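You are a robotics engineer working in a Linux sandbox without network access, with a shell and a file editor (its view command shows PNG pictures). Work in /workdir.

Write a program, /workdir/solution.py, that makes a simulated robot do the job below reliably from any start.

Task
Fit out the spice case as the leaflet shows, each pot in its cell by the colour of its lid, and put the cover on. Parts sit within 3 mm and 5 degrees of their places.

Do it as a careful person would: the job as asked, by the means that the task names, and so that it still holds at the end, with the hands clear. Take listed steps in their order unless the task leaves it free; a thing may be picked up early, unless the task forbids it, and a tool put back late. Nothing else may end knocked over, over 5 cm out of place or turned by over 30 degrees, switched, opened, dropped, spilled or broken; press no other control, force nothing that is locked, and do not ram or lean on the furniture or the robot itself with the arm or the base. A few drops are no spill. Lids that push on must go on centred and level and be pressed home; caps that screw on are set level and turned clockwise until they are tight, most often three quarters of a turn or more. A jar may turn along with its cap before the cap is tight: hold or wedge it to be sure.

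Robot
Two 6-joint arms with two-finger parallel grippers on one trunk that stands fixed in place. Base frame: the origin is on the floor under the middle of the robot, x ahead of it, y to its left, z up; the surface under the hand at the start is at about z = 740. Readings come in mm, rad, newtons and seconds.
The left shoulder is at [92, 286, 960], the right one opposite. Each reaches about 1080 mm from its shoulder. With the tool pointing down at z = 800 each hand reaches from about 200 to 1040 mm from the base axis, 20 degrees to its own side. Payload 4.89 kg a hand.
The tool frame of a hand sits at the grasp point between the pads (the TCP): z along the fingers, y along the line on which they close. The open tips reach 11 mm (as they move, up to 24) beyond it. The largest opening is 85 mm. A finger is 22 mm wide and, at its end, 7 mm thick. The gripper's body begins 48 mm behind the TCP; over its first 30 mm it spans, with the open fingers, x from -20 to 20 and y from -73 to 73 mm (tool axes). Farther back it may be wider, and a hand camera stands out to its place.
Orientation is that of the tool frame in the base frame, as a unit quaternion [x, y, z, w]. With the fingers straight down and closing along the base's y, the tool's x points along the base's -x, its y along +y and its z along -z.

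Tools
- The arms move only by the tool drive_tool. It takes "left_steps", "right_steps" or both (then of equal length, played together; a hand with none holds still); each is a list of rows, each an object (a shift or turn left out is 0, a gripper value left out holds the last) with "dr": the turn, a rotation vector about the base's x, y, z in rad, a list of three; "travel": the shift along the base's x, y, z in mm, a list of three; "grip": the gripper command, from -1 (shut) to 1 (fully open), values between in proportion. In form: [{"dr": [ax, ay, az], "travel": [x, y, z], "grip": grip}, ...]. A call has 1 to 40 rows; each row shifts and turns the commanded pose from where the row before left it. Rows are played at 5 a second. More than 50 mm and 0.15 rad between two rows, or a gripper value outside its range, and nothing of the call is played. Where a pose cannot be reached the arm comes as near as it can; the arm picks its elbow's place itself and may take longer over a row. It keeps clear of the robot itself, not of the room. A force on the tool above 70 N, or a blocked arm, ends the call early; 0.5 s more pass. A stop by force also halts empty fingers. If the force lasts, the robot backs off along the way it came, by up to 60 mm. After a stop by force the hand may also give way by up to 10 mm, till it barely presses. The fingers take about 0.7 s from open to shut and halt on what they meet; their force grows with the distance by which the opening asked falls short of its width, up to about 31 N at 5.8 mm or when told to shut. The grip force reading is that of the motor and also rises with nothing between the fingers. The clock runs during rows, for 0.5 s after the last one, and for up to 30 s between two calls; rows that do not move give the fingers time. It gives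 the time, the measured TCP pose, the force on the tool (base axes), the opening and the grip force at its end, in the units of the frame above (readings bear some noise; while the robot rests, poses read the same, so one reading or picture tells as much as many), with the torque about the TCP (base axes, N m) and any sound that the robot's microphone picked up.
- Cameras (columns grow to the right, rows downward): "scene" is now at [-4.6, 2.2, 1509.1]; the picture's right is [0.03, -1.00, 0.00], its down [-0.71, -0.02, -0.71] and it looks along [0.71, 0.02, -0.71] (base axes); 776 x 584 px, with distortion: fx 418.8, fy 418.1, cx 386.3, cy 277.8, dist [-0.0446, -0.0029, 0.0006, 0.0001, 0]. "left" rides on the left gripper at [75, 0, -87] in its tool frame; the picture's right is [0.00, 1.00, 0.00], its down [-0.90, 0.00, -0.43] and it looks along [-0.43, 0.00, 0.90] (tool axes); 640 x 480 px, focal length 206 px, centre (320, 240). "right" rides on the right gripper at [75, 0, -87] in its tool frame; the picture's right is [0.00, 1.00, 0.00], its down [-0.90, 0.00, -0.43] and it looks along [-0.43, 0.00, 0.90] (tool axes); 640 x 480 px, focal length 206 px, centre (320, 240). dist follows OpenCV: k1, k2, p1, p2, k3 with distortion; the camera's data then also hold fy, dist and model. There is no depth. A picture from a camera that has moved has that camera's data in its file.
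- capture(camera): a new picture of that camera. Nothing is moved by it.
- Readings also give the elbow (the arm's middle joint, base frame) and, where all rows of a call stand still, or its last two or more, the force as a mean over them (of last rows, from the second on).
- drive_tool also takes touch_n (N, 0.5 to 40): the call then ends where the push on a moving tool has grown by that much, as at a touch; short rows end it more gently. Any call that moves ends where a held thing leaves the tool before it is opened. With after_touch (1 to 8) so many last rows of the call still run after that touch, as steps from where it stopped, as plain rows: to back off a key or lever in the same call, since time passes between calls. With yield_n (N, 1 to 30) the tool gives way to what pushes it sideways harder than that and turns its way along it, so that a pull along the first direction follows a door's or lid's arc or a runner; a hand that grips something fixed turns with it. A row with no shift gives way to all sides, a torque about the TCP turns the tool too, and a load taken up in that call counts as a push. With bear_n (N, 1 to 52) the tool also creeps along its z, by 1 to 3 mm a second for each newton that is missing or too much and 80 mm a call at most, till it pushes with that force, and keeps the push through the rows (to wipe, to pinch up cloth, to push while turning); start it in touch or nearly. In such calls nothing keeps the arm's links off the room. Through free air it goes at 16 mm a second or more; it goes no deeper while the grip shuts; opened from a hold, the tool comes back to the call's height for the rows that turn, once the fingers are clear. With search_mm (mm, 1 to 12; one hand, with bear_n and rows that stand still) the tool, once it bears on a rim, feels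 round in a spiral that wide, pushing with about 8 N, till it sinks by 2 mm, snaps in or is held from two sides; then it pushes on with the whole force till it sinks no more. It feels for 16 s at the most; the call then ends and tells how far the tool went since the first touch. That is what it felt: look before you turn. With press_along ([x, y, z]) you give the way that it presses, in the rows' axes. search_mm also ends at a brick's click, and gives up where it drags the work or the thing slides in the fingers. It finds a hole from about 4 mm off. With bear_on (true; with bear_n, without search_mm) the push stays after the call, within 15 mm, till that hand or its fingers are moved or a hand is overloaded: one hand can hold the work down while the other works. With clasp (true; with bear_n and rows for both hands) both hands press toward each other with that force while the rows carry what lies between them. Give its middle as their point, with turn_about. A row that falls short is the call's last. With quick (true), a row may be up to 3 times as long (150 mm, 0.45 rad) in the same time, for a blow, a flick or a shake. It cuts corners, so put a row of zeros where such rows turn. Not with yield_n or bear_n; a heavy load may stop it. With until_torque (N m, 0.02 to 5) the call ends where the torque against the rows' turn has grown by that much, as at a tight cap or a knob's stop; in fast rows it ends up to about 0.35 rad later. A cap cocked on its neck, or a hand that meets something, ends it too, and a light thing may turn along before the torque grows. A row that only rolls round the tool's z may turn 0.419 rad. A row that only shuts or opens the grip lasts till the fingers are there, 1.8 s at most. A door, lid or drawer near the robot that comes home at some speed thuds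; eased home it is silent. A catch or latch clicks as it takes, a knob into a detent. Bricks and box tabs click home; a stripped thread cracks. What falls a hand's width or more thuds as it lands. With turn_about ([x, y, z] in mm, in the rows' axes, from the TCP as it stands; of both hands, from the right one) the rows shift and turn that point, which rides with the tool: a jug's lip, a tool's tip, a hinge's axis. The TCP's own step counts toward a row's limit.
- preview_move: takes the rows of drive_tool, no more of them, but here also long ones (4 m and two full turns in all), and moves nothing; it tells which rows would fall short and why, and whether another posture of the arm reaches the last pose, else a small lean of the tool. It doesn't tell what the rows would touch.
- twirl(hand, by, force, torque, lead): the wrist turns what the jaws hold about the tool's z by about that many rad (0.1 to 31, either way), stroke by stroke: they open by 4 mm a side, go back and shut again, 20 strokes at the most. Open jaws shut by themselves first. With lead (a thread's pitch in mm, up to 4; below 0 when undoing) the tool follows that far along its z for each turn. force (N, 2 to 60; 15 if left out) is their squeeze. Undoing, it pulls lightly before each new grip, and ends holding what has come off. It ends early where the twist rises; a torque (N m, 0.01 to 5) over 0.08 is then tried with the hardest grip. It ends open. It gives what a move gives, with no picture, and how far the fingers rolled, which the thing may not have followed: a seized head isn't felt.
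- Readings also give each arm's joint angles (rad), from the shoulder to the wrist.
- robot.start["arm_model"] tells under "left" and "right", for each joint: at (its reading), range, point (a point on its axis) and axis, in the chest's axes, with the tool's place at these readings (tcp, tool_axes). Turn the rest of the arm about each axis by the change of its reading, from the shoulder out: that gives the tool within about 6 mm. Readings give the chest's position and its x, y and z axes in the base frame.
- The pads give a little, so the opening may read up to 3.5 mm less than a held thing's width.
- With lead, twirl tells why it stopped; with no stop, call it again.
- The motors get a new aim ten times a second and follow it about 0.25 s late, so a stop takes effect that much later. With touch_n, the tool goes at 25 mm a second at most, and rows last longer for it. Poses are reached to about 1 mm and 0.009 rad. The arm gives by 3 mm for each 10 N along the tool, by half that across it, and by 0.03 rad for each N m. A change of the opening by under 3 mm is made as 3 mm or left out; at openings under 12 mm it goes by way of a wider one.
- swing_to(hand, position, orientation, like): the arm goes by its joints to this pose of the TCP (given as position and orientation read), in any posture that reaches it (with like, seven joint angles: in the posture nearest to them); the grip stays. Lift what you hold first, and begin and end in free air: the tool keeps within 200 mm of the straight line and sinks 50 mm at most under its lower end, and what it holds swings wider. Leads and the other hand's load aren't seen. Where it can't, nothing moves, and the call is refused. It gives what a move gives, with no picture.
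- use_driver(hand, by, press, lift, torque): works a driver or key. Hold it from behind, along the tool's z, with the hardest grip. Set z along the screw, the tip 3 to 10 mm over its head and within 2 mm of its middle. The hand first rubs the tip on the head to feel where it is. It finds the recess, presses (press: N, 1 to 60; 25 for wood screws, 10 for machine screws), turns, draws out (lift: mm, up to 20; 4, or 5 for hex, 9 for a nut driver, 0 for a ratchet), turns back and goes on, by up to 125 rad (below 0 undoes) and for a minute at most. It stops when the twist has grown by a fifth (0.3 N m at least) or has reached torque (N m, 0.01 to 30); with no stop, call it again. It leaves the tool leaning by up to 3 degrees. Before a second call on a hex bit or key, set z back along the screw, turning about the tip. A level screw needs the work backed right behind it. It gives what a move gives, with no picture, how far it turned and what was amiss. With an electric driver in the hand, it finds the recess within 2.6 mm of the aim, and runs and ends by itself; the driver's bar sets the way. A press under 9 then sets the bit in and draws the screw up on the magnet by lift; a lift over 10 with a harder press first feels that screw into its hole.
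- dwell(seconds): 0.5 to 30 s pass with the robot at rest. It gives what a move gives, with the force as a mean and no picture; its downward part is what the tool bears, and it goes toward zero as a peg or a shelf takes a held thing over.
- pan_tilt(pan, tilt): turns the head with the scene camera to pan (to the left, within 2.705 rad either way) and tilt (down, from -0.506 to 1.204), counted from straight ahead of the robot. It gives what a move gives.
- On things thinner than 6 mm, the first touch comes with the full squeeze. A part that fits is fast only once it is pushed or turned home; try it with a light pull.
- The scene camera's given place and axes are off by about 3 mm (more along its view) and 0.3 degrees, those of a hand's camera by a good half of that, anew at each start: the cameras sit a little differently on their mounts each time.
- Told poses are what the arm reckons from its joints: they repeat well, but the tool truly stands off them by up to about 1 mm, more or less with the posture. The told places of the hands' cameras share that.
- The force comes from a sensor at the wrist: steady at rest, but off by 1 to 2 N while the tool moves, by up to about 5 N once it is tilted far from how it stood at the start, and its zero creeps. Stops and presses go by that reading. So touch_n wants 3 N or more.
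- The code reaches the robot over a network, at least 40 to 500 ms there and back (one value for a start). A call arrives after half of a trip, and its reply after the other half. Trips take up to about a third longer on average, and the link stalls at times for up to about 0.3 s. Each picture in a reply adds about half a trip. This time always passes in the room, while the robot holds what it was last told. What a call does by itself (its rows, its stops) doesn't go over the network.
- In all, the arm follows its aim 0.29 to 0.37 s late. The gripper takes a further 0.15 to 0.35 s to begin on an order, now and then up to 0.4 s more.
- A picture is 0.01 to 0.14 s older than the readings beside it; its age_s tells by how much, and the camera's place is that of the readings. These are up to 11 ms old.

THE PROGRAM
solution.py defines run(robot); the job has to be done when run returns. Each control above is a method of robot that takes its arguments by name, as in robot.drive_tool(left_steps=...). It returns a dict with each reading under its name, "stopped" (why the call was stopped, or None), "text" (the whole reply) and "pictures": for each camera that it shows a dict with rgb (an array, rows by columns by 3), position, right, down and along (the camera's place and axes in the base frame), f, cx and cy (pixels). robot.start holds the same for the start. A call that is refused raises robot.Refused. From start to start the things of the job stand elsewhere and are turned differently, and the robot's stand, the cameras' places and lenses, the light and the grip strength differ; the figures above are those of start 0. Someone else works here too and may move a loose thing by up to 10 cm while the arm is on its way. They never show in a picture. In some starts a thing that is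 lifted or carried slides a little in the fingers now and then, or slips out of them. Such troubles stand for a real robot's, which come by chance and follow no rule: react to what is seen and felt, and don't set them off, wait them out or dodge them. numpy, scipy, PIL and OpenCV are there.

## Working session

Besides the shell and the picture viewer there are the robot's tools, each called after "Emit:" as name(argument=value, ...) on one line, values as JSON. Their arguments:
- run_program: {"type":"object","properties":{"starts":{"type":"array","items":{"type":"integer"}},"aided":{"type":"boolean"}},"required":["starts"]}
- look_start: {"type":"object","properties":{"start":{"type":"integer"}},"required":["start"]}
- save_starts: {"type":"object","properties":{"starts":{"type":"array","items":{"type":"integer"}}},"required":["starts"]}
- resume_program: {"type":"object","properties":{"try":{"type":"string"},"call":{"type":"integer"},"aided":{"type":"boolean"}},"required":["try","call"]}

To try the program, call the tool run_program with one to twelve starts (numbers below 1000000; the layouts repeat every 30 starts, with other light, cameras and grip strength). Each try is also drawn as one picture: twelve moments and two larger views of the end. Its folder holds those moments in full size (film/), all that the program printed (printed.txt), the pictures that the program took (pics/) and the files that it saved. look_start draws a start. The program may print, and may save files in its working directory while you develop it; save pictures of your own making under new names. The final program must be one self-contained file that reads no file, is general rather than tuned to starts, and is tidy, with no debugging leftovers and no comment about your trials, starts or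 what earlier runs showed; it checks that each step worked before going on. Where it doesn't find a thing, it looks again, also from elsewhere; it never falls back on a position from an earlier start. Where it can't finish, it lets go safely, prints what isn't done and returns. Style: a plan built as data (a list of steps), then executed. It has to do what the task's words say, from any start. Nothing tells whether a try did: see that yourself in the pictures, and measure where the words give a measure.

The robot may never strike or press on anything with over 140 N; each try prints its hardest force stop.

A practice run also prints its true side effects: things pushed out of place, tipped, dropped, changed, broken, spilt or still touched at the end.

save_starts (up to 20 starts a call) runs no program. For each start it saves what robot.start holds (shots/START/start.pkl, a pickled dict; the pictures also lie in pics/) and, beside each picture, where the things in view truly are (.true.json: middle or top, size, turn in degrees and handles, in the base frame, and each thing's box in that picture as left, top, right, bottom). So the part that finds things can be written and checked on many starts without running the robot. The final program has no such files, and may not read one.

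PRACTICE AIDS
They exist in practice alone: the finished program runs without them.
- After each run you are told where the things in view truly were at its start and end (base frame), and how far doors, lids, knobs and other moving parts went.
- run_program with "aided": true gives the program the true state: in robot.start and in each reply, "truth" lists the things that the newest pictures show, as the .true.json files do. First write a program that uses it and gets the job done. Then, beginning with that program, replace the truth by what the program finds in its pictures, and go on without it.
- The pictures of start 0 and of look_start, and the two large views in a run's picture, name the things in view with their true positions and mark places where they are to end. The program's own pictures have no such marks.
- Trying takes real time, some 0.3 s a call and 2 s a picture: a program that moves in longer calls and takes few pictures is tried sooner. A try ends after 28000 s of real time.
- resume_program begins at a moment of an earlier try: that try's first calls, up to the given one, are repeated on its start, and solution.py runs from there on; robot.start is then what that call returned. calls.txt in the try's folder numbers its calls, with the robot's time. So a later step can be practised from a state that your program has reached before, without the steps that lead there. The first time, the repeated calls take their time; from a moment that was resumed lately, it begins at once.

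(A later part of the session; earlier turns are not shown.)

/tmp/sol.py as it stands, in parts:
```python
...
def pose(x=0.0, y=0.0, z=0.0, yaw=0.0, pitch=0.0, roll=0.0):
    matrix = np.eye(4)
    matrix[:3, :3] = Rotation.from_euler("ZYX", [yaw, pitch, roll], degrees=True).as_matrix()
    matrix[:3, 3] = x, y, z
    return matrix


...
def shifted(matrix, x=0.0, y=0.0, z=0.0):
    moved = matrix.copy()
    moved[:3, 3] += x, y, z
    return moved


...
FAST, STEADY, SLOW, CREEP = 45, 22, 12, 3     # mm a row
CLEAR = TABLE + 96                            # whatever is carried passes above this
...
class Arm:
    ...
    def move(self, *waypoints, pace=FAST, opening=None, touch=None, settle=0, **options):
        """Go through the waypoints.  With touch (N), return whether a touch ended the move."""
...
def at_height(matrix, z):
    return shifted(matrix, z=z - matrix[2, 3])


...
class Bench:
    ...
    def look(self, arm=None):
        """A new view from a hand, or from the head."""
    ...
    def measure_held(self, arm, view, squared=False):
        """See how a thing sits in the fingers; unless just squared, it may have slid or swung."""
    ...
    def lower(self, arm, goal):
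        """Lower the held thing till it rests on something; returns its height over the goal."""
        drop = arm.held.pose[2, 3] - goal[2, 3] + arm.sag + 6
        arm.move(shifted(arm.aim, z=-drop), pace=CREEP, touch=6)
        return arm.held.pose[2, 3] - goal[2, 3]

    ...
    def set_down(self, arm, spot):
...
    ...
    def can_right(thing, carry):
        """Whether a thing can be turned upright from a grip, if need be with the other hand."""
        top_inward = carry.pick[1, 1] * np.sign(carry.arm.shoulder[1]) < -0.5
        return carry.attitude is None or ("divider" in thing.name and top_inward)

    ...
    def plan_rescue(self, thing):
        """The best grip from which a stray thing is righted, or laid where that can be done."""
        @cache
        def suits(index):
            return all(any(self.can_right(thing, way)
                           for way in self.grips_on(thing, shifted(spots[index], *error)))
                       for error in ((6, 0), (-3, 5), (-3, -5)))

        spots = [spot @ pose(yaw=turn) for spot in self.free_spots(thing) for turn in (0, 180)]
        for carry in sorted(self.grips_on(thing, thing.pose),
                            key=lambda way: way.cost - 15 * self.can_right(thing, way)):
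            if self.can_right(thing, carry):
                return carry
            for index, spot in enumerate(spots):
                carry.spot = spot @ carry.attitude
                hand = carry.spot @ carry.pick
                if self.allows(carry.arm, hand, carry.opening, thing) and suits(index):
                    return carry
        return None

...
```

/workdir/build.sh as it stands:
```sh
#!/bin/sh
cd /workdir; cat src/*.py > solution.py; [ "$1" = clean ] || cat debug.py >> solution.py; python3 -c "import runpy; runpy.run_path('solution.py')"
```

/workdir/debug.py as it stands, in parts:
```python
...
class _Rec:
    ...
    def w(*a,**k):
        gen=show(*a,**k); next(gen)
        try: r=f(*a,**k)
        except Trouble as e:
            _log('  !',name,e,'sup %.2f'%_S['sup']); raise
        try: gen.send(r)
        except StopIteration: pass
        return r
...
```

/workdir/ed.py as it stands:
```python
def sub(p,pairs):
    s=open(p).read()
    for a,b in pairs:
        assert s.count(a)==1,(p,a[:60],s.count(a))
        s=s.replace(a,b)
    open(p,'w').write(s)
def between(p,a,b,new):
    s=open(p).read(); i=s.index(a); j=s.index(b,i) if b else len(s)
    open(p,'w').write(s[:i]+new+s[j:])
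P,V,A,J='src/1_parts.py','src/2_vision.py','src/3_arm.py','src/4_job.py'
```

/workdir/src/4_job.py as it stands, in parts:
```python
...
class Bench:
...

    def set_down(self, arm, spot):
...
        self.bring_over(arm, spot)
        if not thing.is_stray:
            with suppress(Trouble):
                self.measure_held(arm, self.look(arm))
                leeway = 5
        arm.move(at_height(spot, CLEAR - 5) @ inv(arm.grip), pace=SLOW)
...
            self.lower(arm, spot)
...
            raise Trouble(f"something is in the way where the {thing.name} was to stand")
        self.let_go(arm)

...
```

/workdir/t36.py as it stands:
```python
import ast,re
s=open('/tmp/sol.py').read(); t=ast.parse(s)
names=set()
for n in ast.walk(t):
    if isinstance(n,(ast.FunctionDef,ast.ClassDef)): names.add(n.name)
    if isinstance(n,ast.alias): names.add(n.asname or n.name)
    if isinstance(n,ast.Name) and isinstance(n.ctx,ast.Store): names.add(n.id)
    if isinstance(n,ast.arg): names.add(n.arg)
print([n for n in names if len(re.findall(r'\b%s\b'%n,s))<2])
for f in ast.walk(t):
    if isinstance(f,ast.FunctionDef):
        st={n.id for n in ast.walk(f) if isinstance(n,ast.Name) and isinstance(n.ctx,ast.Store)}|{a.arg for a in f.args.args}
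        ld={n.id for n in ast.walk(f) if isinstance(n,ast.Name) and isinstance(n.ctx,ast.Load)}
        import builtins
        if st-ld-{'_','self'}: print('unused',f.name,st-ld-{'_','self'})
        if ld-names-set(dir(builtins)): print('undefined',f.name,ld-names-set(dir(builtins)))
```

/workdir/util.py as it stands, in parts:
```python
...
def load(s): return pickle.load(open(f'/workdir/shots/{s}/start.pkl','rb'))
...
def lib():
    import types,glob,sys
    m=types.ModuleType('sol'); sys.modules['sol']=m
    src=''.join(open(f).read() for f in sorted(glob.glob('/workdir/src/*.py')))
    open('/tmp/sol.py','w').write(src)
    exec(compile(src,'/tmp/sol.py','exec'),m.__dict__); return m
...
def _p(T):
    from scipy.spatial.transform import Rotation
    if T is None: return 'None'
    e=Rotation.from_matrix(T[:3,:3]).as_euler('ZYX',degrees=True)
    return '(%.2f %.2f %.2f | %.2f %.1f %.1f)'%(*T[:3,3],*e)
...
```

```bash
cd /workdir && cat > /tmp/e.py <<'E'
from ed import *
sub(J,[('''    def set_down(self, arm, spot):
        thing = arm.held
''','''    def set_down(self, arm, spot):
        """Put the held thing on the table; unless seen in the fingers, it may have slid down."""
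        thing, leeway = arm.held, 20
'''),
('''                self.measure_held(arm, self.look(arm))
        arm.move(at_height(spot, CLEAR - 5) @ inv(arm.grip), pace=SLOW)
        blocked = arm.move(shifted(spot, z=8) @ inv(arm.grip), pace=5, touch=4)
        if blocked or self.lower(arm, spot) > 5:
''','''                self.measure_held(arm, self.look(arm))
                leeway = 5
        arm.move(at_height(spot, CLEAR - 5) @ inv(arm.grip), pace=SLOW)
        if not arm.move(shifted(spot, z=8) @ inv(arm.grip), pace=5, touch=4):
            self.lower(arm, spot)
        if thing.pose[2, 3] > spot[2, 3] + leeway:
''')])
E
PYTHONPATH=. python3 /tmp/e.py; grep -nE '.{101,}' src/*.py; python3 -c "import util; util.lib()"; python3 t36.py; grep -n '_P=' test.py; python3 mk.py resume 39:97:390 steps 11 2>&1 | tail -2; sed -n 1,25p mk.py
```

```text
[]
undefined run {'trouble'}
undefined drive {'refusal'}
undefined see_through {'trouble'}
5:_P={'divider':0,'pot':0.15,'tube':0,'cover':0,'brown':1,'black':1,'grey':1,'white':0.7,'yellow':0.4,'green':0.4}
                                                            ~~~~~~~~~^^^^^^^^^^^^^^^^^
KeyError: 'left_position'
"""mk.py [test SEED ONLY] [resume run:start call] -> solution.py"""
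import sys,os,pickle,base64,util,inspect
os.system('./build.sh'); a=sys.argv[1:]; out=''
if 'test' in a:
    i=a.index('test'); out+=open('test.py').read()+'_SEED=%s; _ONLY=%r\n'%(a[i+1],[x for x in a[i+2].split(',') if x!='all'])
if 'short' in a:
    out+='''
_ai=Arm.__init__
def _ai2(s,*a):
    _ai(s,*a); s.length-=%s
Arm.__init__=_ai2
'''%a[a.index('short')+1]
if 'resume' in a:
    D=[]
    for x in a[a.index('resume')+1:]:
        r,c=x.rsplit(':',1); R=util.Run(r); c=int(c); D.append((R.L[c][2]['left_position']+R.L[c][2]['right_position'],R.L[0][2],R.L[c+1][3]))
    out+='\nimport base64,types\n_D=_pk.loads(base64.b64decode(%r))\n_MORE=%s\n'%(base64.b64encode(pickle.dumps(D)),a[a.index('steps')+1] if 'steps' in a else 99)+inspect.getsource(util.put_state)+'''
_ri=_Rec.__init__
def _ri2(s,r):
    global _ST
    _,_S0,_ST=min(_D,key=lambda d:norm(np.subtract(d[0],list(r.start['left_position'])+list(r.start['right_position']))))
    class X: pass
    x=X(); x.start={**_S0,**r.start,'pictures':_S0['pictures']}; x.Refused=r.Refused; _ri(s,x); s.r=r
_Rec.__init__=_ri2
_bi=Bench.__init__
```

```bash
cd /workdir && python3 mk.py steps 1 resume 39:97:390 2>&1 | tail -2; wc -l solution.py
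```

```text
                                                            ~~~~~~~~~^^^^^^^^^^^^^^^^^
KeyError: 'left_position'
2260 solution.py
```

Emit:
resume_program(try="039_start97", call=390, aided=true)

```text
start 97: the program crashed; ended at 780 s after 0 calls; force stops 0; side effects: none; picture: runs/040_start97/film.png
truly, at the start (base frame, mm): spice case middle [775.0, -60.0, 766.0], turned -159.0 degrees; long divider middle [805.0, 223.0, 776.0], turned -89.0 degrees; long divider middle [837.0, 224.0, 776.0], turned -89.0 degrees; long divider middle [869.0, 225.0, 776.0], turned -89.0 degrees; short divider middle [612.0, -412.0, 776.0], turned -80.0 degrees; short divider middle [644.0, -407.0, 776.0], turned -80.0 degrees; short divider middle [676.0, -401.0, 776.0], turned -80.0 degrees; paprika pot middle [730.0, 218.0, 773.0], turned -91.0 degrees; saffron pot middle [852.0, 398.0, 773.0], turned 145.0 degrees; turmeric pot middle [575.0, 227.0, 773.0], turned 99.0 degrees; cardamom pot middle [607.0, 380.0, 773.0], turned -65.0 degrees; fennel pot middle [584.0, 308.0, 773.0], turned 87.0 degrees; juniper pot middle [675.0, 123.0, 773.0], turned -83.0 degrees; sumac pot middle [664.0, 308.0, 773.0], turned -87.0 degrees; mace pot middle [763.0, 401.0, 773.0], turned -8.0 degrees; clove pot middle [598.0, 138.0, 773.0], turned -64.0 degrees
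truly, at the end (base frame, mm): spice case middle [825.0, -106.0, 766.0], turned -159.0 degrees; long divider middle [842.0, -150.0, 766.0], turned 21.0 degrees; long divider middle [823.0, -101.0, 766.0], turned 21.0 degrees; long divider middle [804.0, -51.0, 766.0], turned 21.0 degrees; short divider middle [881.0, -105.0, 766.0], turned -69.0 degrees; short divider middle [832.0, -124.0, 766.0], turned -69.0 degrees; short divider middle [782.0, -142.0, 766.0], turned -69.0 degrees; paprika pot middle [926.0, -146.0, 781.0], turned -159.0 degrees; saffron pot middle [877.0, -166.0, 781.0], turned 61.0 degrees; turmeric pot middle [827.0, -185.0, 781.0], turned 30.0 degrees; cardamom pot middle [616.0, 336.0, 761.0], turned 20.0 degrees; fennel pot middle [582.0, 307.0, 773.0], turned 81.0 degrees; juniper pot middle [675.0, 123.0, 773.0], turned -83.0 degrees; sumac pot middle [667.0, 303.0, 773.0], turned -81.0 degrees; mace pot middle [763.0, 401.0, 773.0], turned -8.0 degrees; clove pot middle [598.0, 138.0, 773.0], turned -64.0 degrees
                                                                                                                                                                                                                                                                                                                                                                                                                                                                                                                                                                                                                                                                                                                                                                                                                                                                                                                                                                                                                                                                                                                                                                                                                                                                                                                                                                                        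                                                                                                                                                                                                                                                                                                                                                                                                                                                                                                                                                                                                                   
Traceback (most recent call last):
  File "solution.py", line 2255, in run
    try: _run(_Rec(robot))
         ~~~~^^^^^^^^^^^^^
  File "solution.py", line 2119, in run
    bench = Bench(robot, plan)
  File "solution.py", line 1187, in __init__
    head = robot.start["pictures"]["scene"]
           ~~~~~~~~~~~~~~~~~~~~~~~^^^^^^^^^
KeyError: 'scene'
```

```bash
cd /workdir && python3 mk.py steps 1 resume 39:97:391 2>&1 | tail -2; wc -l solution.py
```

```text
2286 solution.py
```

Emit:
resume_program(try="039_start97", call=391, aided=true)

```text
start 97: the program ran to its end; ended at 1163 s after 161 calls; force stops 0; side effects: none; picture: runs/041_start97/film.png
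truly, at the start (base frame, mm): spice case middle [775.0, -60.0, 766.0], turned -159.0 degrees; long divider middle [805.0, 223.0, 776.0], turned -89.0 degrees; long divider middle [837.0, 224.0, 776.0], turned -89.0 degrees; long divider middle [869.0, 225.0, 776.0], turned -89.0 degrees; short divider middle [612.0, -412.0, 776.0], turned -80.0 degrees; short divider middle [644.0, -407.0, 776.0], turned -80.0 degrees; short divider middle [676.0, -401.0, 776.0], turned -80.0 degrees; paprika pot middle [730.0, 218.0, 773.0], turned -91.0 degrees; saffron pot middle [852.0, 398.0, 773.0], turned 145.0 degrees; turmeric pot middle [575.0, 227.0, 773.0], turned 99.0 degrees; cardamom pot middle [607.0, 380.0, 773.0], turned -65.0 degrees; fennel pot middle [584.0, 308.0, 773.0], turned 87.0 degrees; juniper pot middle [675.0, 123.0, 773.0], turned -83.0 degrees; sumac pot middle [664.0, 308.0, 773.0], turned -87.0 degrees; mace pot middle [763.0, 401.0, 773.0], turned -8.0 degrees; clove pot middle [598.0, 138.0, 773.0], turned -64.0 degrees
truly, at the end (base frame, mm): spice case middle [825.0, -106.0, 766.0], turned -159.0 degrees; long divider middle [842.0, -150.0, 766.0], turned 21.0 degrees; long divider middle [823.0, -101.0, 766.0], turned 21.0 degrees; long divider middle [804.0, -51.0, 766.0], turned 21.0 degrees; short divider middle [881.0, -105.0, 766.0], turned -69.0 degrees; short divider middle [832.0, -124.0, 766.0], turned -69.0 degrees; short divider middle [782.0, -142.0, 766.0], turned -69.0 degrees; paprika pot middle [926.0, -146.0, 781.0], turned -159.0 degrees; saffron pot middle [877.0, -166.0, 781.0], turned 61.0 degrees; turmeric pot middle [827.0, -185.0, 781.0], turned 30.0 degrees; cardamom pot middle [778.0, -204.0, 781.0], turned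 -105.0 degrees; fennel pot middle [581.0, 307.0, 773.0], turned 82.0 degrees; juniper pot middle [675.0, 123.0, 773.0], turned -83.0 degrees; sumac pot middle [667.0, 303.0, 773.0], turned -81.0 degrees; mace pot middle [763.0, 401.0, 773.0], turned -8.0 degrees; clove pot middle [598.0, 138.0, 773.0], turned -64.0 degrees
```

```bash
cd /workdir && grep -E 'pick |set down|lowered|Trouble|STRAYS|TEXT|! ' runs/041_start97/printed.txt | cut -c1-125 | head -40
```

```text
[c22 p10 t836] STRAYS green pot [617. 336.] 0.34 (604.36 365.98 760.17 | -49.71 87.7 19.7) [0.34, 0.21, 0.21, 0.21]
[c22 p10 t836]   pick left cost -16.0 (0.00 0.00 25.08 | 90.00 0.0 0.0) 0.0 0.0
[c28 p11 t851]   set down (766.03 52.93 740.00 | -165.00 0.0 0.0)
[c33 p11 t864]   lowered () (0.34 0.09 5.74 | -0.05 0.1 0.2) [ 0.28 -0.49  1.1 ] [ 0.05 -0.   -0.01]
[c41 p14 t878] STRAYS green pot [766.  53.] 0.40 (799.58 58.56 763.96 | 7.13 87.2 172.9) [0.39, 0.39, 0.3, 0.28]
[c41 p14 t878]   pick right cost -19.0 (0.00 0.00 30.15 | 180.00 0.0 0.0) 0.0 0.0
[c48 p15 t899]   set down (658.03 -175.07 740.00 | 90.00 0.0 0.0)
[c53 p15 t912]   lowered () (1.90 -0.61 0.00 | 0.16 0.1 -0.1) [-0.6 -0.4  0.2] [ 0.01 -0.05 -0.01]
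[c61 p18 t926] STRAYS green pot [ 659. -173.] 0.31 (658.52 -205.79 761.72 | 105.14 89.9 14.9) [0.3, 0.3, 0.17]
[c61 p18 t926]   pick right cost -19.0 (0.00 0.00 25.08 | -90.00 0.0 0.0) 0.0 0.0
[c67 p19 t942]   set down (766.03 52.93 740.00 | -165.00 0.0 0.0)
[c72 p19 t955]   lowered () (-1.09 -2.47 0.30 | 0.20 0.1 -0.4) [-0.37  0.93  0.4 ] [-0.06 -0.   -0.01]
[c81 p22 t977] STRAYS green pot [766.  56.] 0.41 (798.24 64.01 756.63 | -156.66 85.5 6.7) [0.41, 0.41, 0.3, 0.3]
[c81 p22 t977]   pick right cost -19.0 (0.00 0.00 30.15 | 180.00 0.0 0.0) 0.0 0.0
[c88 p23 t997]   set down (658.03 -175.07 740.00 | 90.00 0.0 0.0)
[c93 p23 t1010]   lowered () (1.98 -0.61 -0.12 | 0.40 0.1 -0.1) [ 0.  -0.8  0.6] [ 0.07 -0.06 -0.02]
[c101 p26 t1024] STRAYS green pot [ 659. -173.] 0.27 (660.16 -206.02 762.92 | -74.71 89.7 -165.3) [0.27, 0.27, 0.19, 0.17]
[c101 p26 t1024]   pick right cost -19.0 (0.00 0.00 25.08 | -90.00 0.0 0.0) 0.0 0.0
[c107 p27 t1040]   set down (766.03 52.93 740.00 | -165.00 0.0 0.0)
[c112 p27 t1054]   lowered () (-0.69 -2.18 0.14 | 0.11 -0.1 -0.1) [-0.04  0.63  0.6 ] [-0.09 -0.01  0.  ]
[c121 p30 t1076] STRAYS green pot [766.  55.] 0.43 (801.62 56.08 763.29 | 8.02 88.5 172.0) [0.42, 0.4, 0.3, 0.3]
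[c121 p30 t1076]   pick right cost -6.4 (31.08 0.00 33.25 | 180.00 -30.0 0.0) 0.0 0.0
[c128 p31 t1096]   set down (762.03 52.93 740.00 | 135.00 0.0 0.0)
[c133 p32 t1108]   lowered () (2.06 -1.93 7.38 | -0.08 -0.7 0.0) [-2.62  1.77  0.  ] [-0.16 -0.35  0.22]
[c133 p32 t1108]   ! set_down something is in the way where the green pot was to stand sup 0.32
[c133 p32 t1108]   set down (658.03 -163.07 740.00 | 120.00 0.0 0.0)
[c139 p33 t1121]   lowered () (1.32 -1.72 0.44 | 0.14 0.1 0.2) [-2.52  0.64 -0.6 ] [-0.1  -0.16  0.16]
[c142 p33 t1129]   pick right cost 0.1 (0.00 0.00 65.15 | 0.00 0.0 0.0) 255 135
[c157 p36 t1156]   lowered () (0.59 -0.07 0.67 | 0.50 -0.3 -0.1) [0.31 0.03 0.4 ] [-0.01  0.04 -0.01]
```

```bash
cd /workdir && cat > /tmp/e.py <<'E'
from ed import *
sub(J,[('''            return all(any(self.can_right(thing, way)
''','''            return all(any(way.cost < 0 and self.can_right(thing, way)
'''),('way.cost - 15 * self.can_right(thing, way)','way.cost - 20 * self.can_right(thing, way)')])
E
PYTHONPATH=. python3 /tmp/e.py; cat > t55.py <<'E'
import util,t19,sys,time
from util import _p
S=t19.S if hasattr(t19,'S') else util.lib()
for a in sys.argv[1:]:
    r,c=a.rsplit(':',1); R,b=t19.at(r,int(c))
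    for th in b.things:
        if th.is_stray:
            t=time.time(); w=b.plan_rescue(th)
            print(a,th.name,w and (w.arm.side,round(w.cost,1),b.can_right(th,w),w.spot is not None and _p(w.spot)),'%.0fs'%(time.time()-t))
E
python3 t55.py 37:61:301 37:61:321 37:61:341 37:61:554 37:64:526 37:64:547 38:65:486 38:65:507 39:97:391 37:62:655 37:60:449 2>&1 | tail -14 | cut -c1-150
```

```text
37:61:301 green pot ('left', np.float64(-17.8), False, '(518.42 -281.76 740.00 | 90.00 0.0 0.0)') 1s
37:61:321 green pot ('left', np.float64(-3.5), True, False) 1s
37:61:341 green pot ('left', np.float64(-18.9), False, '(518.42 -281.76 740.00 | 90.00 0.0 0.0)') 0s
37:61:554 blue pot ('left', np.float64(-3.5), True, False) 1s
37:64:526 black pot ('left', np.float64(-14.2), False, '(651.67 -9.05 740.00 | -150.00 0.0 0.0)') 1s
37:64:547 black pot ('left', np.float64(0.8), True, False) 1s
38:65:486 brown pot ('right', np.float64(-19.0), False, '(638.36 75.77 740.00 | 90.00 0.0 0.0)') 0s
38:65:507 brown pot ('left', np.float64(-2.7), True, False) 1s
39:97:391 green pot ('left', np.float64(-15.4), False, '(766.03 52.93 740.00 | -165.00 0.0 0.0)') 1s
37:62:655 brown pot ('right', np.float64(0.8), True, False) 0s
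37:60:449 purple pot ('left', np.float64(-16.2), False, '(702.20 -145.60 740.00 | -90.00 0.0 0.0)') 1s
```

```bash
cd /workdir && ./build.sh clean && wc -l solution.py && python3 -m py_compile solution.py && grep -nE '.{101,}' solution.py; grep -niE 'truth|open\(|pickle|debug|\btrial|_log|imwrite|time\.|start [0-9]|runs?/' solution.py; grep -n 'print(' solution.py | cut -c1-130; sed -n 1,32p solution.py; cp solution.py clean_v1.py
```

```text
2128 solution.py
315:    def footprint(self):
1866:                print(f"The {thing.name} was felt to go home, but no picture bears that out.")
2113:                print(f"Trouble with the {step.part}: {trouble}.")
2124:        print(f"The hands are not clear: {trouble}.")
2126:        print("Not done:", ", ".join(step.part for step in undone))
2128:        print("The case is fitted out and covered.")
"""Fit out the spice case: dividers, pots by lid colour, vanilla tube, cover.

Every part has a small solid model.  Parts are found by matching that model in the pictures,
and are measured again in the hand, together with the case, before they are felt into place.
Lengths are in mm, angles in degrees, poses are 4 x 4 matrices in the base frame.
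"""
from collections import Counter
from contextlib import suppress
from copy import copy
from dataclasses import dataclass, replace
from functools import cache
from itertools import cycle, dropwhile, islice, product

import cv2
import numpy as np
from numpy.linalg import inv, norm
from scipy.spatial.transform import Rotation


# ---------------------------------------------------------------- geometry

def pose(x=0.0, y=0.0, z=0.0, yaw=0.0, pitch=0.0, roll=0.0):
    matrix = np.eye(4)
    matrix[:3, :3] = Rotation.from_euler("ZYX", [yaw, pitch, roll], degrees=True).as_matrix()
    matrix[:3, 3] = x, y, z
    return matrix


def apply(matrix, points):
    return np.asarray(points, float) @ matrix[:3, :3].T + matrix[:3, 3]
```

Emit:
run_program(starts=[20,21,22,23,24,25,26,27,28,29], aided=false)

```text
start 20: the program ran to its end; ended at 1135 s after 508 calls; force stops 0; side effects: none; picture: runs/042_start20/film.png
truly, at the start (base frame, mm): spice case middle [823.0, -52.0, 766.0], turned -3.0 degrees; long divider middle [831.0, 230.0, 776.0], turned -98.0 degrees; long divider middle [863.0, 226.0, 776.0], turned -98.0 degrees; long divider middle [894.0, 221.0, 776.0], turned -98.0 degrees; short divider middle [564.0, -342.0, 776.0], turned -96.0 degrees; short divider middle [596.0, -346.0, 776.0], turned -96.0 degrees; short divider middle [628.0, -349.0, 776.0], turned -96.0 degrees; paprika pot middle [759.0, 202.0, 773.0], turned -20.0 degrees; saffron pot middle [759.0, 478.0, 773.0], turned -174.0 degrees; turmeric pot middle [577.0, 206.0, 773.0], turned -100.0 degrees; cardamom pot middle [563.0, 385.0, 773.0], turned 73.0 degrees; fennel pot middle [600.0, 297.0, 773.0], turned -118.0 degrees; juniper pot middle [607.0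, 53.0, 773.0], turned 157.0 degrees; sumac pot middle [742.0, 359.0, 773.0], turned -21.0 degrees; mace pot middle [685.0, 468.0, 773.0], turned 24.0 degrees; clove pot middle [562.0, 131.0, 773.0], turned -28.0 degrees
truly, at the end (base frame, mm): spice case middle [823.0, -52.0, 766.0], turned -3.0 degrees; long divider middle [826.0, -4.0, 766.0], turned 177.0 degrees; long divider middle [823.0, -57.0, 766.0], turned 177.0 degrees; long divider middle [820.0, -110.0, 766.0], turned 177.0 degrees; short divider middle [771.0, -30.0, 766.0], turned 87.0 degrees; short divider middle [824.0, -33.0, 766.0], turned 87.0 degrees; short divider middle [877.0, -36.0, 766.0], turned 87.0 degrees; paprika pot middle [748.0, 26.0, 781.0], turned -68.0 degrees; saffron pot middle [800.0, 23.0, 781.0], turned 123.0 degrees; turmeric pot middle [854.0, 21.0, 781.0], turned -130.0 degrees; cardamom pot middle [906.0, 17.0, 781.0], turned 10.0 degrees; fennel pot middle [745.0, -27.0, 781.0], turned -167.0 degrees; juniper pot middle [798.0, -29.0, 781.0], turned 169.0 degrees; sumac pot middle [851.0, -32.0, 781.0], turned -69.0 degrees; mace pot middle [903.0, -35.0, 781.0], turned 6.0 degrees; clove pot middle [742.0, -79.0, 781.0], turned -62.0 degrees
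Trouble with the teal pot: the teal pot slipped out of the fingers.
The case is fitted out and covered.

start 21: the program ran to its end; ended at 1080 s after 525 calls; force stops 0; side effects: none; picture: runs/042_start21/film.png
truly, at the start (base frame, mm): spice case middle [733.0, -188.0, 766.0], turned 7.0 degrees; long divider middle [797.0, 148.0, 776.0], turned -93.0 degrees; long divider middle [829.0, 147.0, 776.0], turned -93.0 degrees; long divider middle [861.0, 145.0, 776.0], turned -93.0 degrees; short divider middle [510.0, -396.0, 776.0], turned -91.0 degrees; short divider middle [542.0, -397.0, 776.0], turned -91.0 degrees; short divider middle [574.0, -397.0, 776.0], turned -91.0 degrees; paprika pot middle [709.0, 116.0, 773.0], turned -73.0 degrees; saffron pot middle [725.0, 318.0, 773.0], turned 109.0 degrees; turmeric pot middle [558.0, 65.0, 773.0], turned 90.0 degrees; cardamom pot middle [515.0, 243.0, 773.0], turned 26.0 degrees; fennel pot middle [550.0, 168.0, 773.0], turned -39.0 degrees; juniper pot middle [625.0, -10.0, 773.0], turned -95.0 degrees; sumac pot middle [622.0, 181.0, 773.0], turned -80.0 degrees; mace pot middle [643.0, 324.0, 773.0], turned 12.0 degrees; clove pot middle [544.0, -7.0, 773.0], turned -113.0 degrees
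truly, at the end (base frame, mm): spice case middle [734.0, -187.0, 766.0], turned 7.0 degrees; long divider middle [728.0, -140.0, 766.0], turned 7.0 degrees; long divider middle [734.0, -193.0, 766.0], turned 7.0 degrees; long divider middle [741.0, -245.0, 766.0], turned -173.0 degrees; short divider middle [679.0, -175.0, 766.0], turned 97.0 degrees; short divider middle [732.0, -168.0, 766.0], turned 97.0 degrees; short divider middle [785.0, -163.0, 766.0], turned 97.0 degrees; paprika pot middle [646.0, -123.0, 781.0], turned -97.0 degrees; saffron pot middle [699.0, -117.0, 781.0], turned 70.0 degrees; turmeric pot middle [752.0, -111.0, 781.0], turned 82.0 degrees; cardamom pot middle [805.0, -104.0, 781.0], turned 33.0 degrees; fennel pot middle [652.0, -176.0, 781.0], turned -63.0 degrees; juniper pot middle [704.0, -170.0, 781.0], turned -103.0 degrees; sumac pot middle [758.0, -163.0, 781.0], turned -73.0 degrees; mace pot middle [811.0, -157.0, 781.0], turned -27.0 degrees; clove pot middle [658.0, -229.0, 781.0], turned -121.0 degrees
The case is fitted out and covered.

start 22: the program ran to its end; ended at 1138 s after 583 calls; force stops 0; side effects: none; picture: runs/042_start22/film.png
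truly, at the start (base frame, mm): spice case middle [694.0, -104.0, 766.0], turned -1.0 degrees; long divider middle [789.0, 140.0, 776.0], turned -84.0 degrees; long divider middle [821.0, 143.0, 776.0], turned -84.0 degrees; long divider middle [852.0, 147.0, 776.0], turned -84.0 degrees; short divider middle [522.0, -390.0, 776.0], turned -75.0 degrees; short divider middle [553.0, -382.0, 776.0], turned -75.0 degrees; short divider middle [584.0, -373.0, 776.0], turned -75.0 degrees; paprika pot middle [693.0, 148.0, 773.0], turned -94.0 degrees; saffron pot middle [682.0, 362.0, 773.0], turned 46.0 degrees; turmeric pot middle [547.0, 197.0, 773.0], turned 84.0 degrees; cardamom pot middle [531.0, 416.0, 773.0], turned -80.0 degrees; fennel pot middle [539.0, 276.0, 773.0], turned 115.0 degrees; juniper pot middle [618.0, 86.0, 773.0], turned -156.0 degrees; sumac pot middle [610.0, 220.0, 773.0], turned -93.0 degrees; mace pot middle [601.0, 367.0, 773.0], turned 39.0 degrees; clove pot middle [511.0, 49.0, 773.0], turned -147.0 degrees
truly, at the end (base frame, mm): spice case middle [694.0, -104.0, 766.0], turned -1.0 degrees; long divider middle [695.0, -56.0, 766.0], turned -2.0 degrees; long divider middle [694.0, -109.0, 766.0], turned -2.0 degrees; long divider middle [693.0, -162.0, 766.0], turned -2.0 degrees; short divider middle [642.0, -83.0, 766.0], turned 89.0 degrees; short divider middle [694.0, -85.0, 766.0], turned 88.0 degrees; short divider middle [747.0, -87.0, 766.0], turned 89.0 degrees; paprika pot middle [618.0, -28.0, 781.0], turned -81.0 degrees; saffron pot middle [670.0, -29.0, 781.0], turned -2.0 degrees; turmeric pot middle [722.0, -31.0, 781.0], turned 53.0 degrees; cardamom pot middle [776.0, -32.0, 781.0], turned -142.0 degrees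; fennel pot middle [615.0, -80.0, 781.0], turned 68.0 degrees; juniper pot middle [668.0, -81.0, 781.0], turned -143.0 degrees; sumac pot middle [721.0, -84.0, 781.0], turned -125.0 degrees; mace pot middle [774.0, -85.0, 781.0], turned -22.0 degrees; clove pot middle [613.0, -134.0, 781.0], turned -164.0 degrees
Trouble with the long divider: the long divider slipped out of the fingers.
Trouble with the orange pot: the orange pot slipped out of the fingers.
The case is fitted out and covered.

start 23: the program ran to its end; ended at 948 s after 510 calls; force stops 0; side effects: none; picture: runs/042_start23/film.png
truly, at the start (base frame, mm): spice case middle [678.0, -93.0, 766.0], turned 163.0 degrees; long divider middle [749.0, 170.0, 776.0], turned -76.0 degrees; long divider middle [780.0, 178.0, 776.0], turned -76.0 degrees; long divider middle [811.0, 186.0, 776.0], turned -76.0 degrees; short divider middle [462.0, -414.0, 776.0], turned -93.0 degrees; short divider middle [494.0, -416.0, 776.0], turned -93.0 degrees; short divider middle [526.0, -418.0, 776.0], turned -93.0 degrees; paprika pot middle [661.0, 148.0, 773.0], turned 176.0 degrees; saffron pot middle [668.0, 344.0, 773.0], turned 137.0 degrees; turmeric pot middle [467.0, 160.0, 773.0], turned -108.0 degrees; cardamom pot middle [557.0, 376.0, 773.0], turned -150.0 degrees; fennel pot middle [485.0, 283.0, 773.0], turned -100.0 degrees; juniper pot middle [561.0, 87.0, 773.0], turned -93.0 degrees; sumac pot middle [570.0, 235.0, 773.0], turned -90.0 degrees; mace pot middle [567.0, 294.0, 773.0], turned -9.0 degrees; clove pot middle [475.0, 95.0, 773.0], turned -89.0 degrees
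truly, at the end (base frame, mm): spice case middle [678.0, -93.0, 766.0], turned 163.0 degrees; long divider middle [664.0, -138.0, 766.0], turned -17.0 degrees; long divider middle [680.0, -87.0, 766.0], turned -17.0 degrees; long divider middle [695.0, -36.0, 766.0], turned -17.0 degrees; short divider middle [723.0, -125.0, 766.0], turned -107.0 degrees; short divider middle [673.0, -111.0, 766.0], turned -107.0 degrees; short divider middle [622.0, -95.0, 766.0], turned -107.0 degrees; paprika pot middle [733.0, -187.0, 781.0], turned 173.0 degrees; saffron pot middle [682.0, -172.0, 781.0], turned 74.0 degrees; turmeric pot middle [631.0, -155.0, 781.0], turned -140.0 degrees; cardamom pot middle [581.0, -140.0, 781.0], turned 133.0 degrees; fennel pot middle [748.0, -136.0, 781.0], turned -117.0 degrees; juniper pot middle [698.0, -121.0, 781.0], turned -110.0 degrees; sumac pot middle [647.0, -105.0, 781.0], turned -122.0 degrees; mace pot middle [596.0, -89.0, 781.0], turned -26.0 degrees; clove pot middle [764.0, -84.0, 781.0], turned -106.0 degrees
The case is fitted out and covered.

start 24: the program ran to its end; ended at 939 s after 488 calls; force stops 0; side effects: none; picture: runs/042_start24/film.png
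truly, at the start (base frame, mm): spice case middle [737.0, -161.0, 766.0], turned -36.0 degrees; long divider middle [799.0, 144.0, 776.0], turned -74.0 degrees; long divider middle [830.0, 153.0, 776.0], turned -74.0 degrees; long divider middle [861.0, 162.0, 776.0], turned -74.0 degrees; short divider middle [596.0, -481.0, 776.0], turned -118.0 degrees; short divider middle [624.0, -497.0, 776.0], turned -118.0 degrees; short divider middle [652.0, -512.0, 776.0], turned -118.0 degrees; paprika pot middle [727.0, 104.0, 773.0], turned -99.0 degrees; saffron pot middle [729.0, 360.0, 773.0], turned 45.0 degrees; turmeric pot middle [553.0, 69.0, 773.0], turned -166.0 degrees; cardamom pot middle [561.0, 270.0, 773.0], turned -83.0 degrees; fennel pot middle [540.0, 193.0, 773.0], turned -82.0 degrees; juniper pot middle [619.0, 42.0, 773.0], turned -95.0 degrees; sumac pot middle [627.0, 185.0, 773.0], turned -84.0 degrees; mace pot middle [621.0, 307.0, 773.0], turned 4.0 degrees; clove pot middle [533.0, -4.0, 773.0], turned 111.0 degrees
truly, at the end (base frame, mm): spice case middle [737.0, -161.0, 766.0], turned -37.0 degrees; long divider middle [766.0, -123.0, 766.0], turned -36.0 degrees; long divider middle [734.0, -165.0, 766.0], turned -37.0 degrees; long divider middle [702.0, -208.0, 766.0], turned -37.0 degrees; short divider middle [706.0, -114.0, 766.0], turned 53.0 degrees; short divider middle [749.0, -145.0, 766.0], turned 53.0 degrees; short divider middle [791.0, -177.0, 766.0], turned 53.0 degrees; paprika pot middle [718.0, -54.0, 781.0], turned -136.0 degrees; saffron pot middle [760.0, -86.0, 781.0], turned 53.0 degrees; turmeric pot middle [802.0, -117.0, 781.0], turned 172.0 degrees; cardamom pot middle [845.0, -149.0, 781.0], turned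 -120.0 degrees; fennel pot middle [685.0, -97.0, 781.0], turned -119.0 degrees; juniper pot middle [728.0, -128.0, 781.0], turned -117.0 degrees; sumac pot middle [771.0, -160.0, 781.0], turned -121.0 degrees; mace pot middle [813.0, -191.0, 781.0], turned -33.0 degrees; clove pot middle [655.0, -139.0, 781.0], turned 89.0 degrees
The case is fitted out and covered.

start 25: the program ran to its end; ended at 72 s after 37 calls; force stops 0; side effects: none; picture: runs/042_start25/film.png
truly, at the start (base frame, mm): spice case middle [794.0, -120.0, 766.0], turned -70.0 degrees; long divider middle [828.0, 207.0, 776.0], turned -112.0 degrees; long divider middle [857.0, 195.0, 776.0], turned -112.0 degrees; long divider middle [887.0, 183.0, 776.0], turned -112.0 degrees; short divider middle [561.0, -365.0, 776.0], turned -97.0 degrees; short divider middle [592.0, -369.0, 776.0], turned -97.0 degrees; short divider middle [624.0, -373.0, 776.0], turned -97.0 degrees; paprika pot middle [731.0, 150.0, 773.0], turned -62.0 degrees; saffron pot middle [838.0, 359.0, 773.0], turned 129.0 degrees; turmeric pot middle [567.0, 144.0, 773.0], turned -74.0 degrees; cardamom pot middle [620.0, 252.0, 773.0], turned -83.0 degrees; fennel pot middle [527.0, 247.0, 773.0], turned 120.0 degrees; juniper pot middle [677.0, 81.0, 773.0], turned -88.0 degrees; sumac pot middle [699.0, 306.0, 773.0], turned -156.0 degrees; mace pot middle [657.0, 373.0, 773.0], turned 94.0 degrees; clove pot middle [594.0, 59.0, 773.0], turned -146.0 degrees
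truly, at the end (base frame, mm): spice case middle [794.0, -120.0, 766.0], turned -70.0 degrees; long divider middle [828.0, 207.0, 776.0], turned -112.0 degrees; long divider middle [857.0, 195.0, 776.0], turned -112.0 degrees; long divider middle [887.0, 183.0, 776.0], turned -112.0 degrees; short divider middle [561.0, -365.0, 776.0], turned -97.0 degrees; short divider middle [592.0, -369.0, 776.0], turned -97.0 degrees; short divider middle [624.0, -373.0, 776.0], turned -97.0 degrees; paprika pot middle [731.0, 150.0, 773.0], turned -62.0 degrees; saffron pot middle [838.0, 359.0, 773.0], turned 129.0 degrees; turmeric pot middle [567.0, 144.0, 773.0], turned -74.0 degrees; cardamom pot middle [620.0, 252.0, 773.0], turned -83.0 degrees; fennel pot middle [527.0, 247.0, 773.0], turned 120.0 degrees; juniper pot middle [677.0, 81.0, 773.0], turned -88.0 degrees; sumac pot middle [699.0, 306.0, 773.0], turned -156.0 degrees; mace pot middle [657.0, 373.0, 773.0], turned 94.0 degrees; clove pot middle [594.0, 59.0, 773.0], turned -146.0 degrees
Trouble with the long divider: the left arm fell short of its aim.
Trouble with the long divider: the left arm fell short of its aim.
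Trouble with the long divider: the left arm fell short of its aim.
Trouble with the long divider: the left arm fell short of its aim.
Trouble with the long divider: the left arm fell short of its aim.
Trouble with the long divider: the left arm fell short of its aim.
Trouble with the long divider: the left arm fell short of its aim.
Trouble with the long divider: the left arm fell short of its aim.
Trouble with the long divider: the left arm fell short of its aim.
Trouble with the long divider: the left arm fell short of its aim.
The hands are not clear: the left arm fell short of its aim.
Not done: long divider, long divider, long divider, short divider, short divider, short divider, red pot, orange pot, yellow pot, green pot, teal pot, blue pot, purple pot, pink pot, brown pot, black pot, grey pot, white pot, tube, cover

start 26: the program ran to its end; ended at 958 s after 490 calls; force stops 0; side effects: none; picture: runs/042_start26/film.png
truly, at the start (base frame, mm): spice case middle [741.0, -95.0, 766.0], turned -82.0 degrees; long divider middle [806.0, 175.0, 776.0], turned -74.0 degrees; long divider middle [837.0, 183.0, 776.0], turned -74.0 degrees; long divider middle [868.0, 192.0, 776.0], turned -74.0 degrees; short divider middle [510.0, -345.0, 776.0], turned -93.0 degrees; short divider middle [541.0, -347.0, 776.0], turned -93.0 degrees; short divider middle [573.0, -349.0, 776.0], turned -93.0 degrees; paprika pot middle [722.0, 231.0, 773.0], turned -117.0 degrees; saffron pot middle [621.0, 484.0, 773.0], turned 79.0 degrees; turmeric pot middle [506.0, 217.0, 773.0], turned 170.0 degrees; cardamom pot middle [523.0, 365.0, 773.0], turned 116.0 degrees; fennel pot middle [527.0, 295.0, 773.0], turned -94.0 degrees; juniper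 pot middle [627.0, 120.0, 773.0], turned 175.0 degrees; sumac pot middle [609.0, 269.0, 773.0], turned -94.0 degrees; mace pot middle [600.0, 386.0, 773.0], turned 137.0 degrees; clove pot middle [541.0, 117.0, 773.0], turned -19.0 degrees
truly, at the end (base frame, mm): spice case middle [741.0, -95.0, 766.0], turned -82.0 degrees; long divider middle [788.0, -89.0, 766.0], turned -82.0 degrees; long divider middle [735.0, -96.0, 766.0], turned -82.0 degrees; long divider middle [683.0, -103.0, 766.0], turned -82.0 degrees; short divider middle [753.0, -40.0, 766.0], turned 8.0 degrees; short divider middle [759.0, -92.0, 766.0], turned 7.0 degrees; short divider middle [766.0, -145.0, 766.0], turned 7.0 degrees; paprika pot middle [804.0, -7.0, 781.0], turned -154.0 degrees; saffron pot middle [811.0, -59.0, 781.0], turned 26.0 degrees; turmeric pot middle [817.0, -111.0, 781.0], turned 177.0 degrees; cardamom pot middle [824.0, -164.0, 781.0], turned 108.0 degrees; fennel pot middle [751.0, -14.0, 781.0], turned -132.0 degrees; juniper pot middle [758.0, -67.0, 781.0], turned 152.0 degrees; sumac pot middle [766.0, -119.0, 781.0], turned -117.0 degrees; mace pot middle [772.0, -171.0, 781.0], turned 84.0 degrees; clove pot middle [698.0, -21.0, 781.0], turned -42.0 degrees
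The case is fitted out and covered.

start 27: the program ran to its end; ended at 1226 s after 622 calls; force stops 0; side effects: none; picture: runs/042_start27/film.png
truly, at the start (base frame, mm): spice case middle [805.0, -167.0, 766.0], turned 0.0 degrees; long divider middle [868.0, 180.0, 776.0], turned -100.0 degrees; long divider middle [900.0, 174.0, 776.0], turned -100.0 degrees; long divider middle [931.0, 169.0, 776.0], turned -100.0 degrees; short divider middle [567.0, -463.0, 776.0], turned -84.0 degrees; short divider middle [599.0, -460.0, 776.0], turned -84.0 degrees; short divider middle [630.0, -456.0, 776.0], turned -84.0 degrees; paprika pot middle [732.0, 111.0, 773.0], turned -91.0 degrees; saffron pot middle [826.0, 327.0, 773.0], turned 170.0 degrees; turmeric pot middle [588.0, 97.0, 773.0], turned -88.0 degrees; cardamom pot middle [667.0, 416.0, 773.0], turned -59.0 degrees; fennel pot middle [589.0, 267.0, 773.0], turned -151.0 degrees; juniper pot middle [680.0, 30.0, 773.0], turned -128.0 degrees; sumac pot middle [605.0, 164.0, 773.0], turned -82.0 degrees; mace pot middle [750.0, 335.0, 773.0], turned -118.0 degrees; clove pot middle [597.0, -37.0, 773.0], turned -155.0 degrees
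truly, at the end (base frame, mm): spice case middle [805.0, -167.0, 766.0], turned 0.0 degrees; long divider middle [805.0, -119.0, 766.0], turned -180.0 degrees; long divider middle [805.0, -172.0, 766.0], turned -180.0 degrees; long divider middle [805.0, -226.0, 766.0], turned 180.0 degrees; short divider middle [753.0, -148.0, 766.0], turned 90.0 degrees; short divider middle [805.0, -148.0, 766.0], turned 90.0 degrees; short divider middle [858.0, -148.0, 766.0], turned 90.0 degrees; paprika pot middle [727.0, -93.0, 781.0], turned -77.0 degrees; saffron pot middle [780.0, -93.0, 781.0], turned 125.0 degrees; turmeric pot middle [832.0, -93.0, 781.0], turned -73.0 degrees; cardamom pot middle [886.0, -93.0, 781.0], turned -90.0 degrees; fennel pot middle [726.0, -146.0, 781.0], turned 163.0 degrees; juniper pot middle [780.0, -146.0, 781.0], turned -113.0 degrees; sumac pot middle [833.0, -146.0, 781.0], turned -67.0 degrees; mace pot middle [885.0, -146.0, 781.0], turned -133.0 degrees; clove pot middle [726.0, -199.0, 781.0], turned -141.0 degrees
Trouble with the tube: the fingers met something on their way.
Trouble with the tube: the fingers met something on their way.
The case is fitted out and covered.

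start 28: the program ran to its end; ended at 1121 s after 515 calls; force stops 0; side effects: none; picture: runs/042_start28/film.png
truly, at the start (base frame, mm): spice case middle [726.0, -161.0, 766.0], turned 158.0 degrees; long divider middle [784.0, 136.0, 776.0], turned -71.0 degrees; long divider middle [814.0, 147.0, 776.0], turned -71.0 degrees; long divider middle [844.0, 157.0, 776.0], turned -71.0 degrees; short divider middle [548.0, -479.0, 776.0], turned -94.0 degrees; short divider middle [580.0, -481.0, 776.0], turned -94.0 degrees; short divider middle [612.0, -484.0, 776.0], turned -94.0 degrees; paprika pot middle [680.0, 98.0, 773.0], turned 15.0 degrees; saffron pot middle [767.0, 320.0, 773.0], turned -86.0 degrees; turmeric pot middle [516.0, 81.0, 773.0], turned 116.0 degrees; cardamom pot middle [536.0, 326.0, 773.0], turned -147.0 degrees; fennel pot middle [535.0, 212.0, 773.0], turned 12.0 degrees; juniper pot middle [603.0, 35.0, 773.0], turned -84.0 degrees; sumac pot middle [689.0, 246.0, 773.0], turned -101.0 degrees; mace pot middle [633.0, 318.0, 773.0], turned -147.0 degrees; clove pot middle [514.0, 9.0, 773.0], turned -163.0 degrees
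truly, at the end (base frame, mm): spice case middle [727.0, -161.0, 766.0], turned 158.0 degrees; long divider middle [709.0, -205.0, 766.0], turned -22.0 degrees; long divider middle [729.0, -156.0, 766.0], turned -22.0 degrees; long divider middle [749.0, -107.0, 766.0], turned -22.0 degrees; short divider middle [769.0, -199.0, 766.0], turned -112.0 degrees; short divider middle [720.0, -178.0, 766.0], turned -112.0 degrees; short divider middle [671.0, -159.0, 766.0], turned -112.0 degrees; paprika pot middle [772.0, -260.0, 781.0], turned 8.0 degrees; saffron pot middle [723.0, -240.0, 781.0], turned -153.0 degrees; turmeric pot middle [674.0, -219.0, 781.0], turned 109.0 degrees; cardamom pot middle [625.0, -199.0, 781.0], turned -169.0 degrees; fennel pot middle [792.0, -211.0, 781.0], turned -10.0 degrees; juniper pot middle [743.0, -191.0, 781.0], turned -93.0 degrees; sumac pot middle [695.0, -171.0, 781.0], turned -168.0 degrees; mace pot middle [646.0, -151.0, 781.0], turned 143.0 degrees; clove pot middle [812.0, -162.0, 781.0], turned -170.0 degrees
Trouble with the pink pot: the pink pot slipped out of the fingers.
The case is fitted out and covered.

start 29: the program ran to its end; ended at 1407 s after 692 calls; force stops 0; side effects: none; picture: runs/042_start29/film.png
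truly, at the start (base frame, mm): spice case middle [710.0, -21.0, 766.0], turned -94.0 degrees; long divider middle [805.0, 300.0, 776.0], turned -81.0 degrees; long divider middle [837.0, 305.0, 776.0], turned -81.0 degrees; long divider middle [868.0, 310.0, 776.0], turned -81.0 degrees; short divider middle [525.0, -294.0, 776.0], turned -78.0 degrees; short divider middle [556.0, -287.0, 776.0], turned -78.0 degrees; short divider middle [587.0, -281.0, 776.0], turned -78.0 degrees; paprika pot middle [729.0, 251.0, 773.0], turned -61.0 degrees; saffron pot middle [753.0, 523.0, 773.0], turned 151.0 degrees; turmeric pot middle [532.0, 270.0, 773.0], turned 87.0 degrees; cardamom pot middle [526.0, 413.0, 773.0], turned -12.0 degrees; fennel pot middle [558.0, 337.0, 773.0], turned -78.0 degrees; juniper pot middle [610.0, 171.0, 773.0], turned -66.0 degrees; sumac pot middle [623.0, 348.0, 773.0], turned -86.0 degrees; mace pot middle [708.0, 418.0, 773.0], turned 55.0 degrees; clove pot middle [528.0, 164.0, 773.0], turned -48.0 degrees
truly, at the end (base frame, mm): spice case middle [710.0, -21.0, 766.0], turned -94.0 degrees; long divider middle [758.0, -25.0, 766.0], turned -94.0 degrees; long divider middle [705.0, -21.0, 766.0], turned -94.0 degrees; long divider middle [652.0, -17.0, 766.0], turned -94.0 degrees; short divider middle [733.0, 30.0, 766.0], turned -5.0 degrees; short divider middle [729.0, -23.0, 766.0], turned -4.0 degrees; short divider middle [725.0, -75.0, 766.0], turned -4.0 degrees; paprika pot middle [791.0, 52.0, 781.0], turned -111.0 degrees; saffron pot middle [787.0, 0.0, 781.0], turned 86.0 degrees; turmeric pot middle [782.0, -53.0, 781.0], turned 83.0 degrees; cardamom pot middle [779.0, -106.0, 781.0], turned -76.0 degrees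; fennel pot middle [738.0, 57.0, 781.0], turned -129.0 degrees; juniper pot middle [734.0, 4.0, 781.0], turned -56.0 degrees; sumac pot middle [730.0, -50.0, 781.0], turned -135.0 degrees; mace pot middle [725.0, -102.0, 781.0], turned -9.0 degrees; clove pot middle [685.0, 60.0, 781.0], turned -55.0 degrees
Trouble with the long divider: the long divider slipped out of the fingers.
Trouble with the short divider: the short divider slipped out of the fingers.
Trouble with the short divider: the short divider slipped out of the fingers.
Trouble with the green pot: the green pot slipped out of the fingers.
Trouble with the brown pot: the brown pot slipped out of the fingers.
The case is fitted out and covered.
```

```bash
cd /workdir && cat runs/042_start25/calls.txt | tr '\n' ';' | sed 's/ s drive_tool/d/g; s/ s capture/c/g'; ls runs/042_start25/pics | grep png | tr '\n' ' '; ls runs/042_start25/film | tr '\n' ' '; python3 - <<'E'
import cv2,glob,numpy as np,json
fs=sorted(glob.glob('runs/042_start25/film/*.png'))
ims=[cv2.resize(cv2.imread(f),(400,300)) for f in fs[:12]]
cv2.imwrite('/tmp/m.png',np.vstack([np.hstack(ims[i:i+4]) for i in (0,4,8)]))
for f in sorted(glob.glob('runs/042_start25/pics/*left.json')): j=json.load(open(f)); print(f[-13:],np.round(j['position']),np.round(j['along'],2))
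E
```

```text
1 3.1d;2 5.8d;3 5.9c;4 10.8d;5 10.9c;6 15.3d;7 15.3c;8 19.7d;9 19.7c;10 24.1d;11 24.1c;12 31.1d;13 35.9d;14 35.9c;15 40.3d;16 40.3c;17 44.7d;18 44.7c;19 49.1d;20 49.1c;21 54.6d;22 54.6c;23 58.3d;24 58.3c;25 60.7d;26 60.8c;27 62.5d;28 63.4d;29 64.3d;30 65.2d;31 66.1d;32 67.0d;33 67.9d;34 68.8d;35 69.7d;36 70.6d;37 71.5d;000_left.png 000_right.png 000_scene.png 004_scene.png 006_right.png 009_right.png 012_right.png 014_right.png 018_left.png 021_left.png 023_left.png 026_left.png 029_scene.png 031_left.png 034_left.png 00_0s.png 01_6s.png 02_6s.png 03_20s.png 04_31s.png 05_40s.png 06_49s.png 07_55s.png 08_55s.png 09_66s.png 10_72s.png 11_72s.png 000_left.json [ 598.  282. 1082.] [ 0.43  0.   -0.9 ]
018_left.json [ 714.  -77. 1004.] [ 0.54 -0.29 -0.79]
021_left.json [846. -66. 939.] [-0.29 -0.32 -0.9 ]
023_left.json [728. -85. 939.] [ 0.38 -0.2  -0.9 ]
026_left.json [ 776. -194.  939.] [ 0.1   0.42 -0.9 ]
031_left.json [  79.   12. 1105.] [ 0.55  0.   -0.83]
034_left.json [ 249.  202. 1104.] [ 0.55  0.   -0.83]
```

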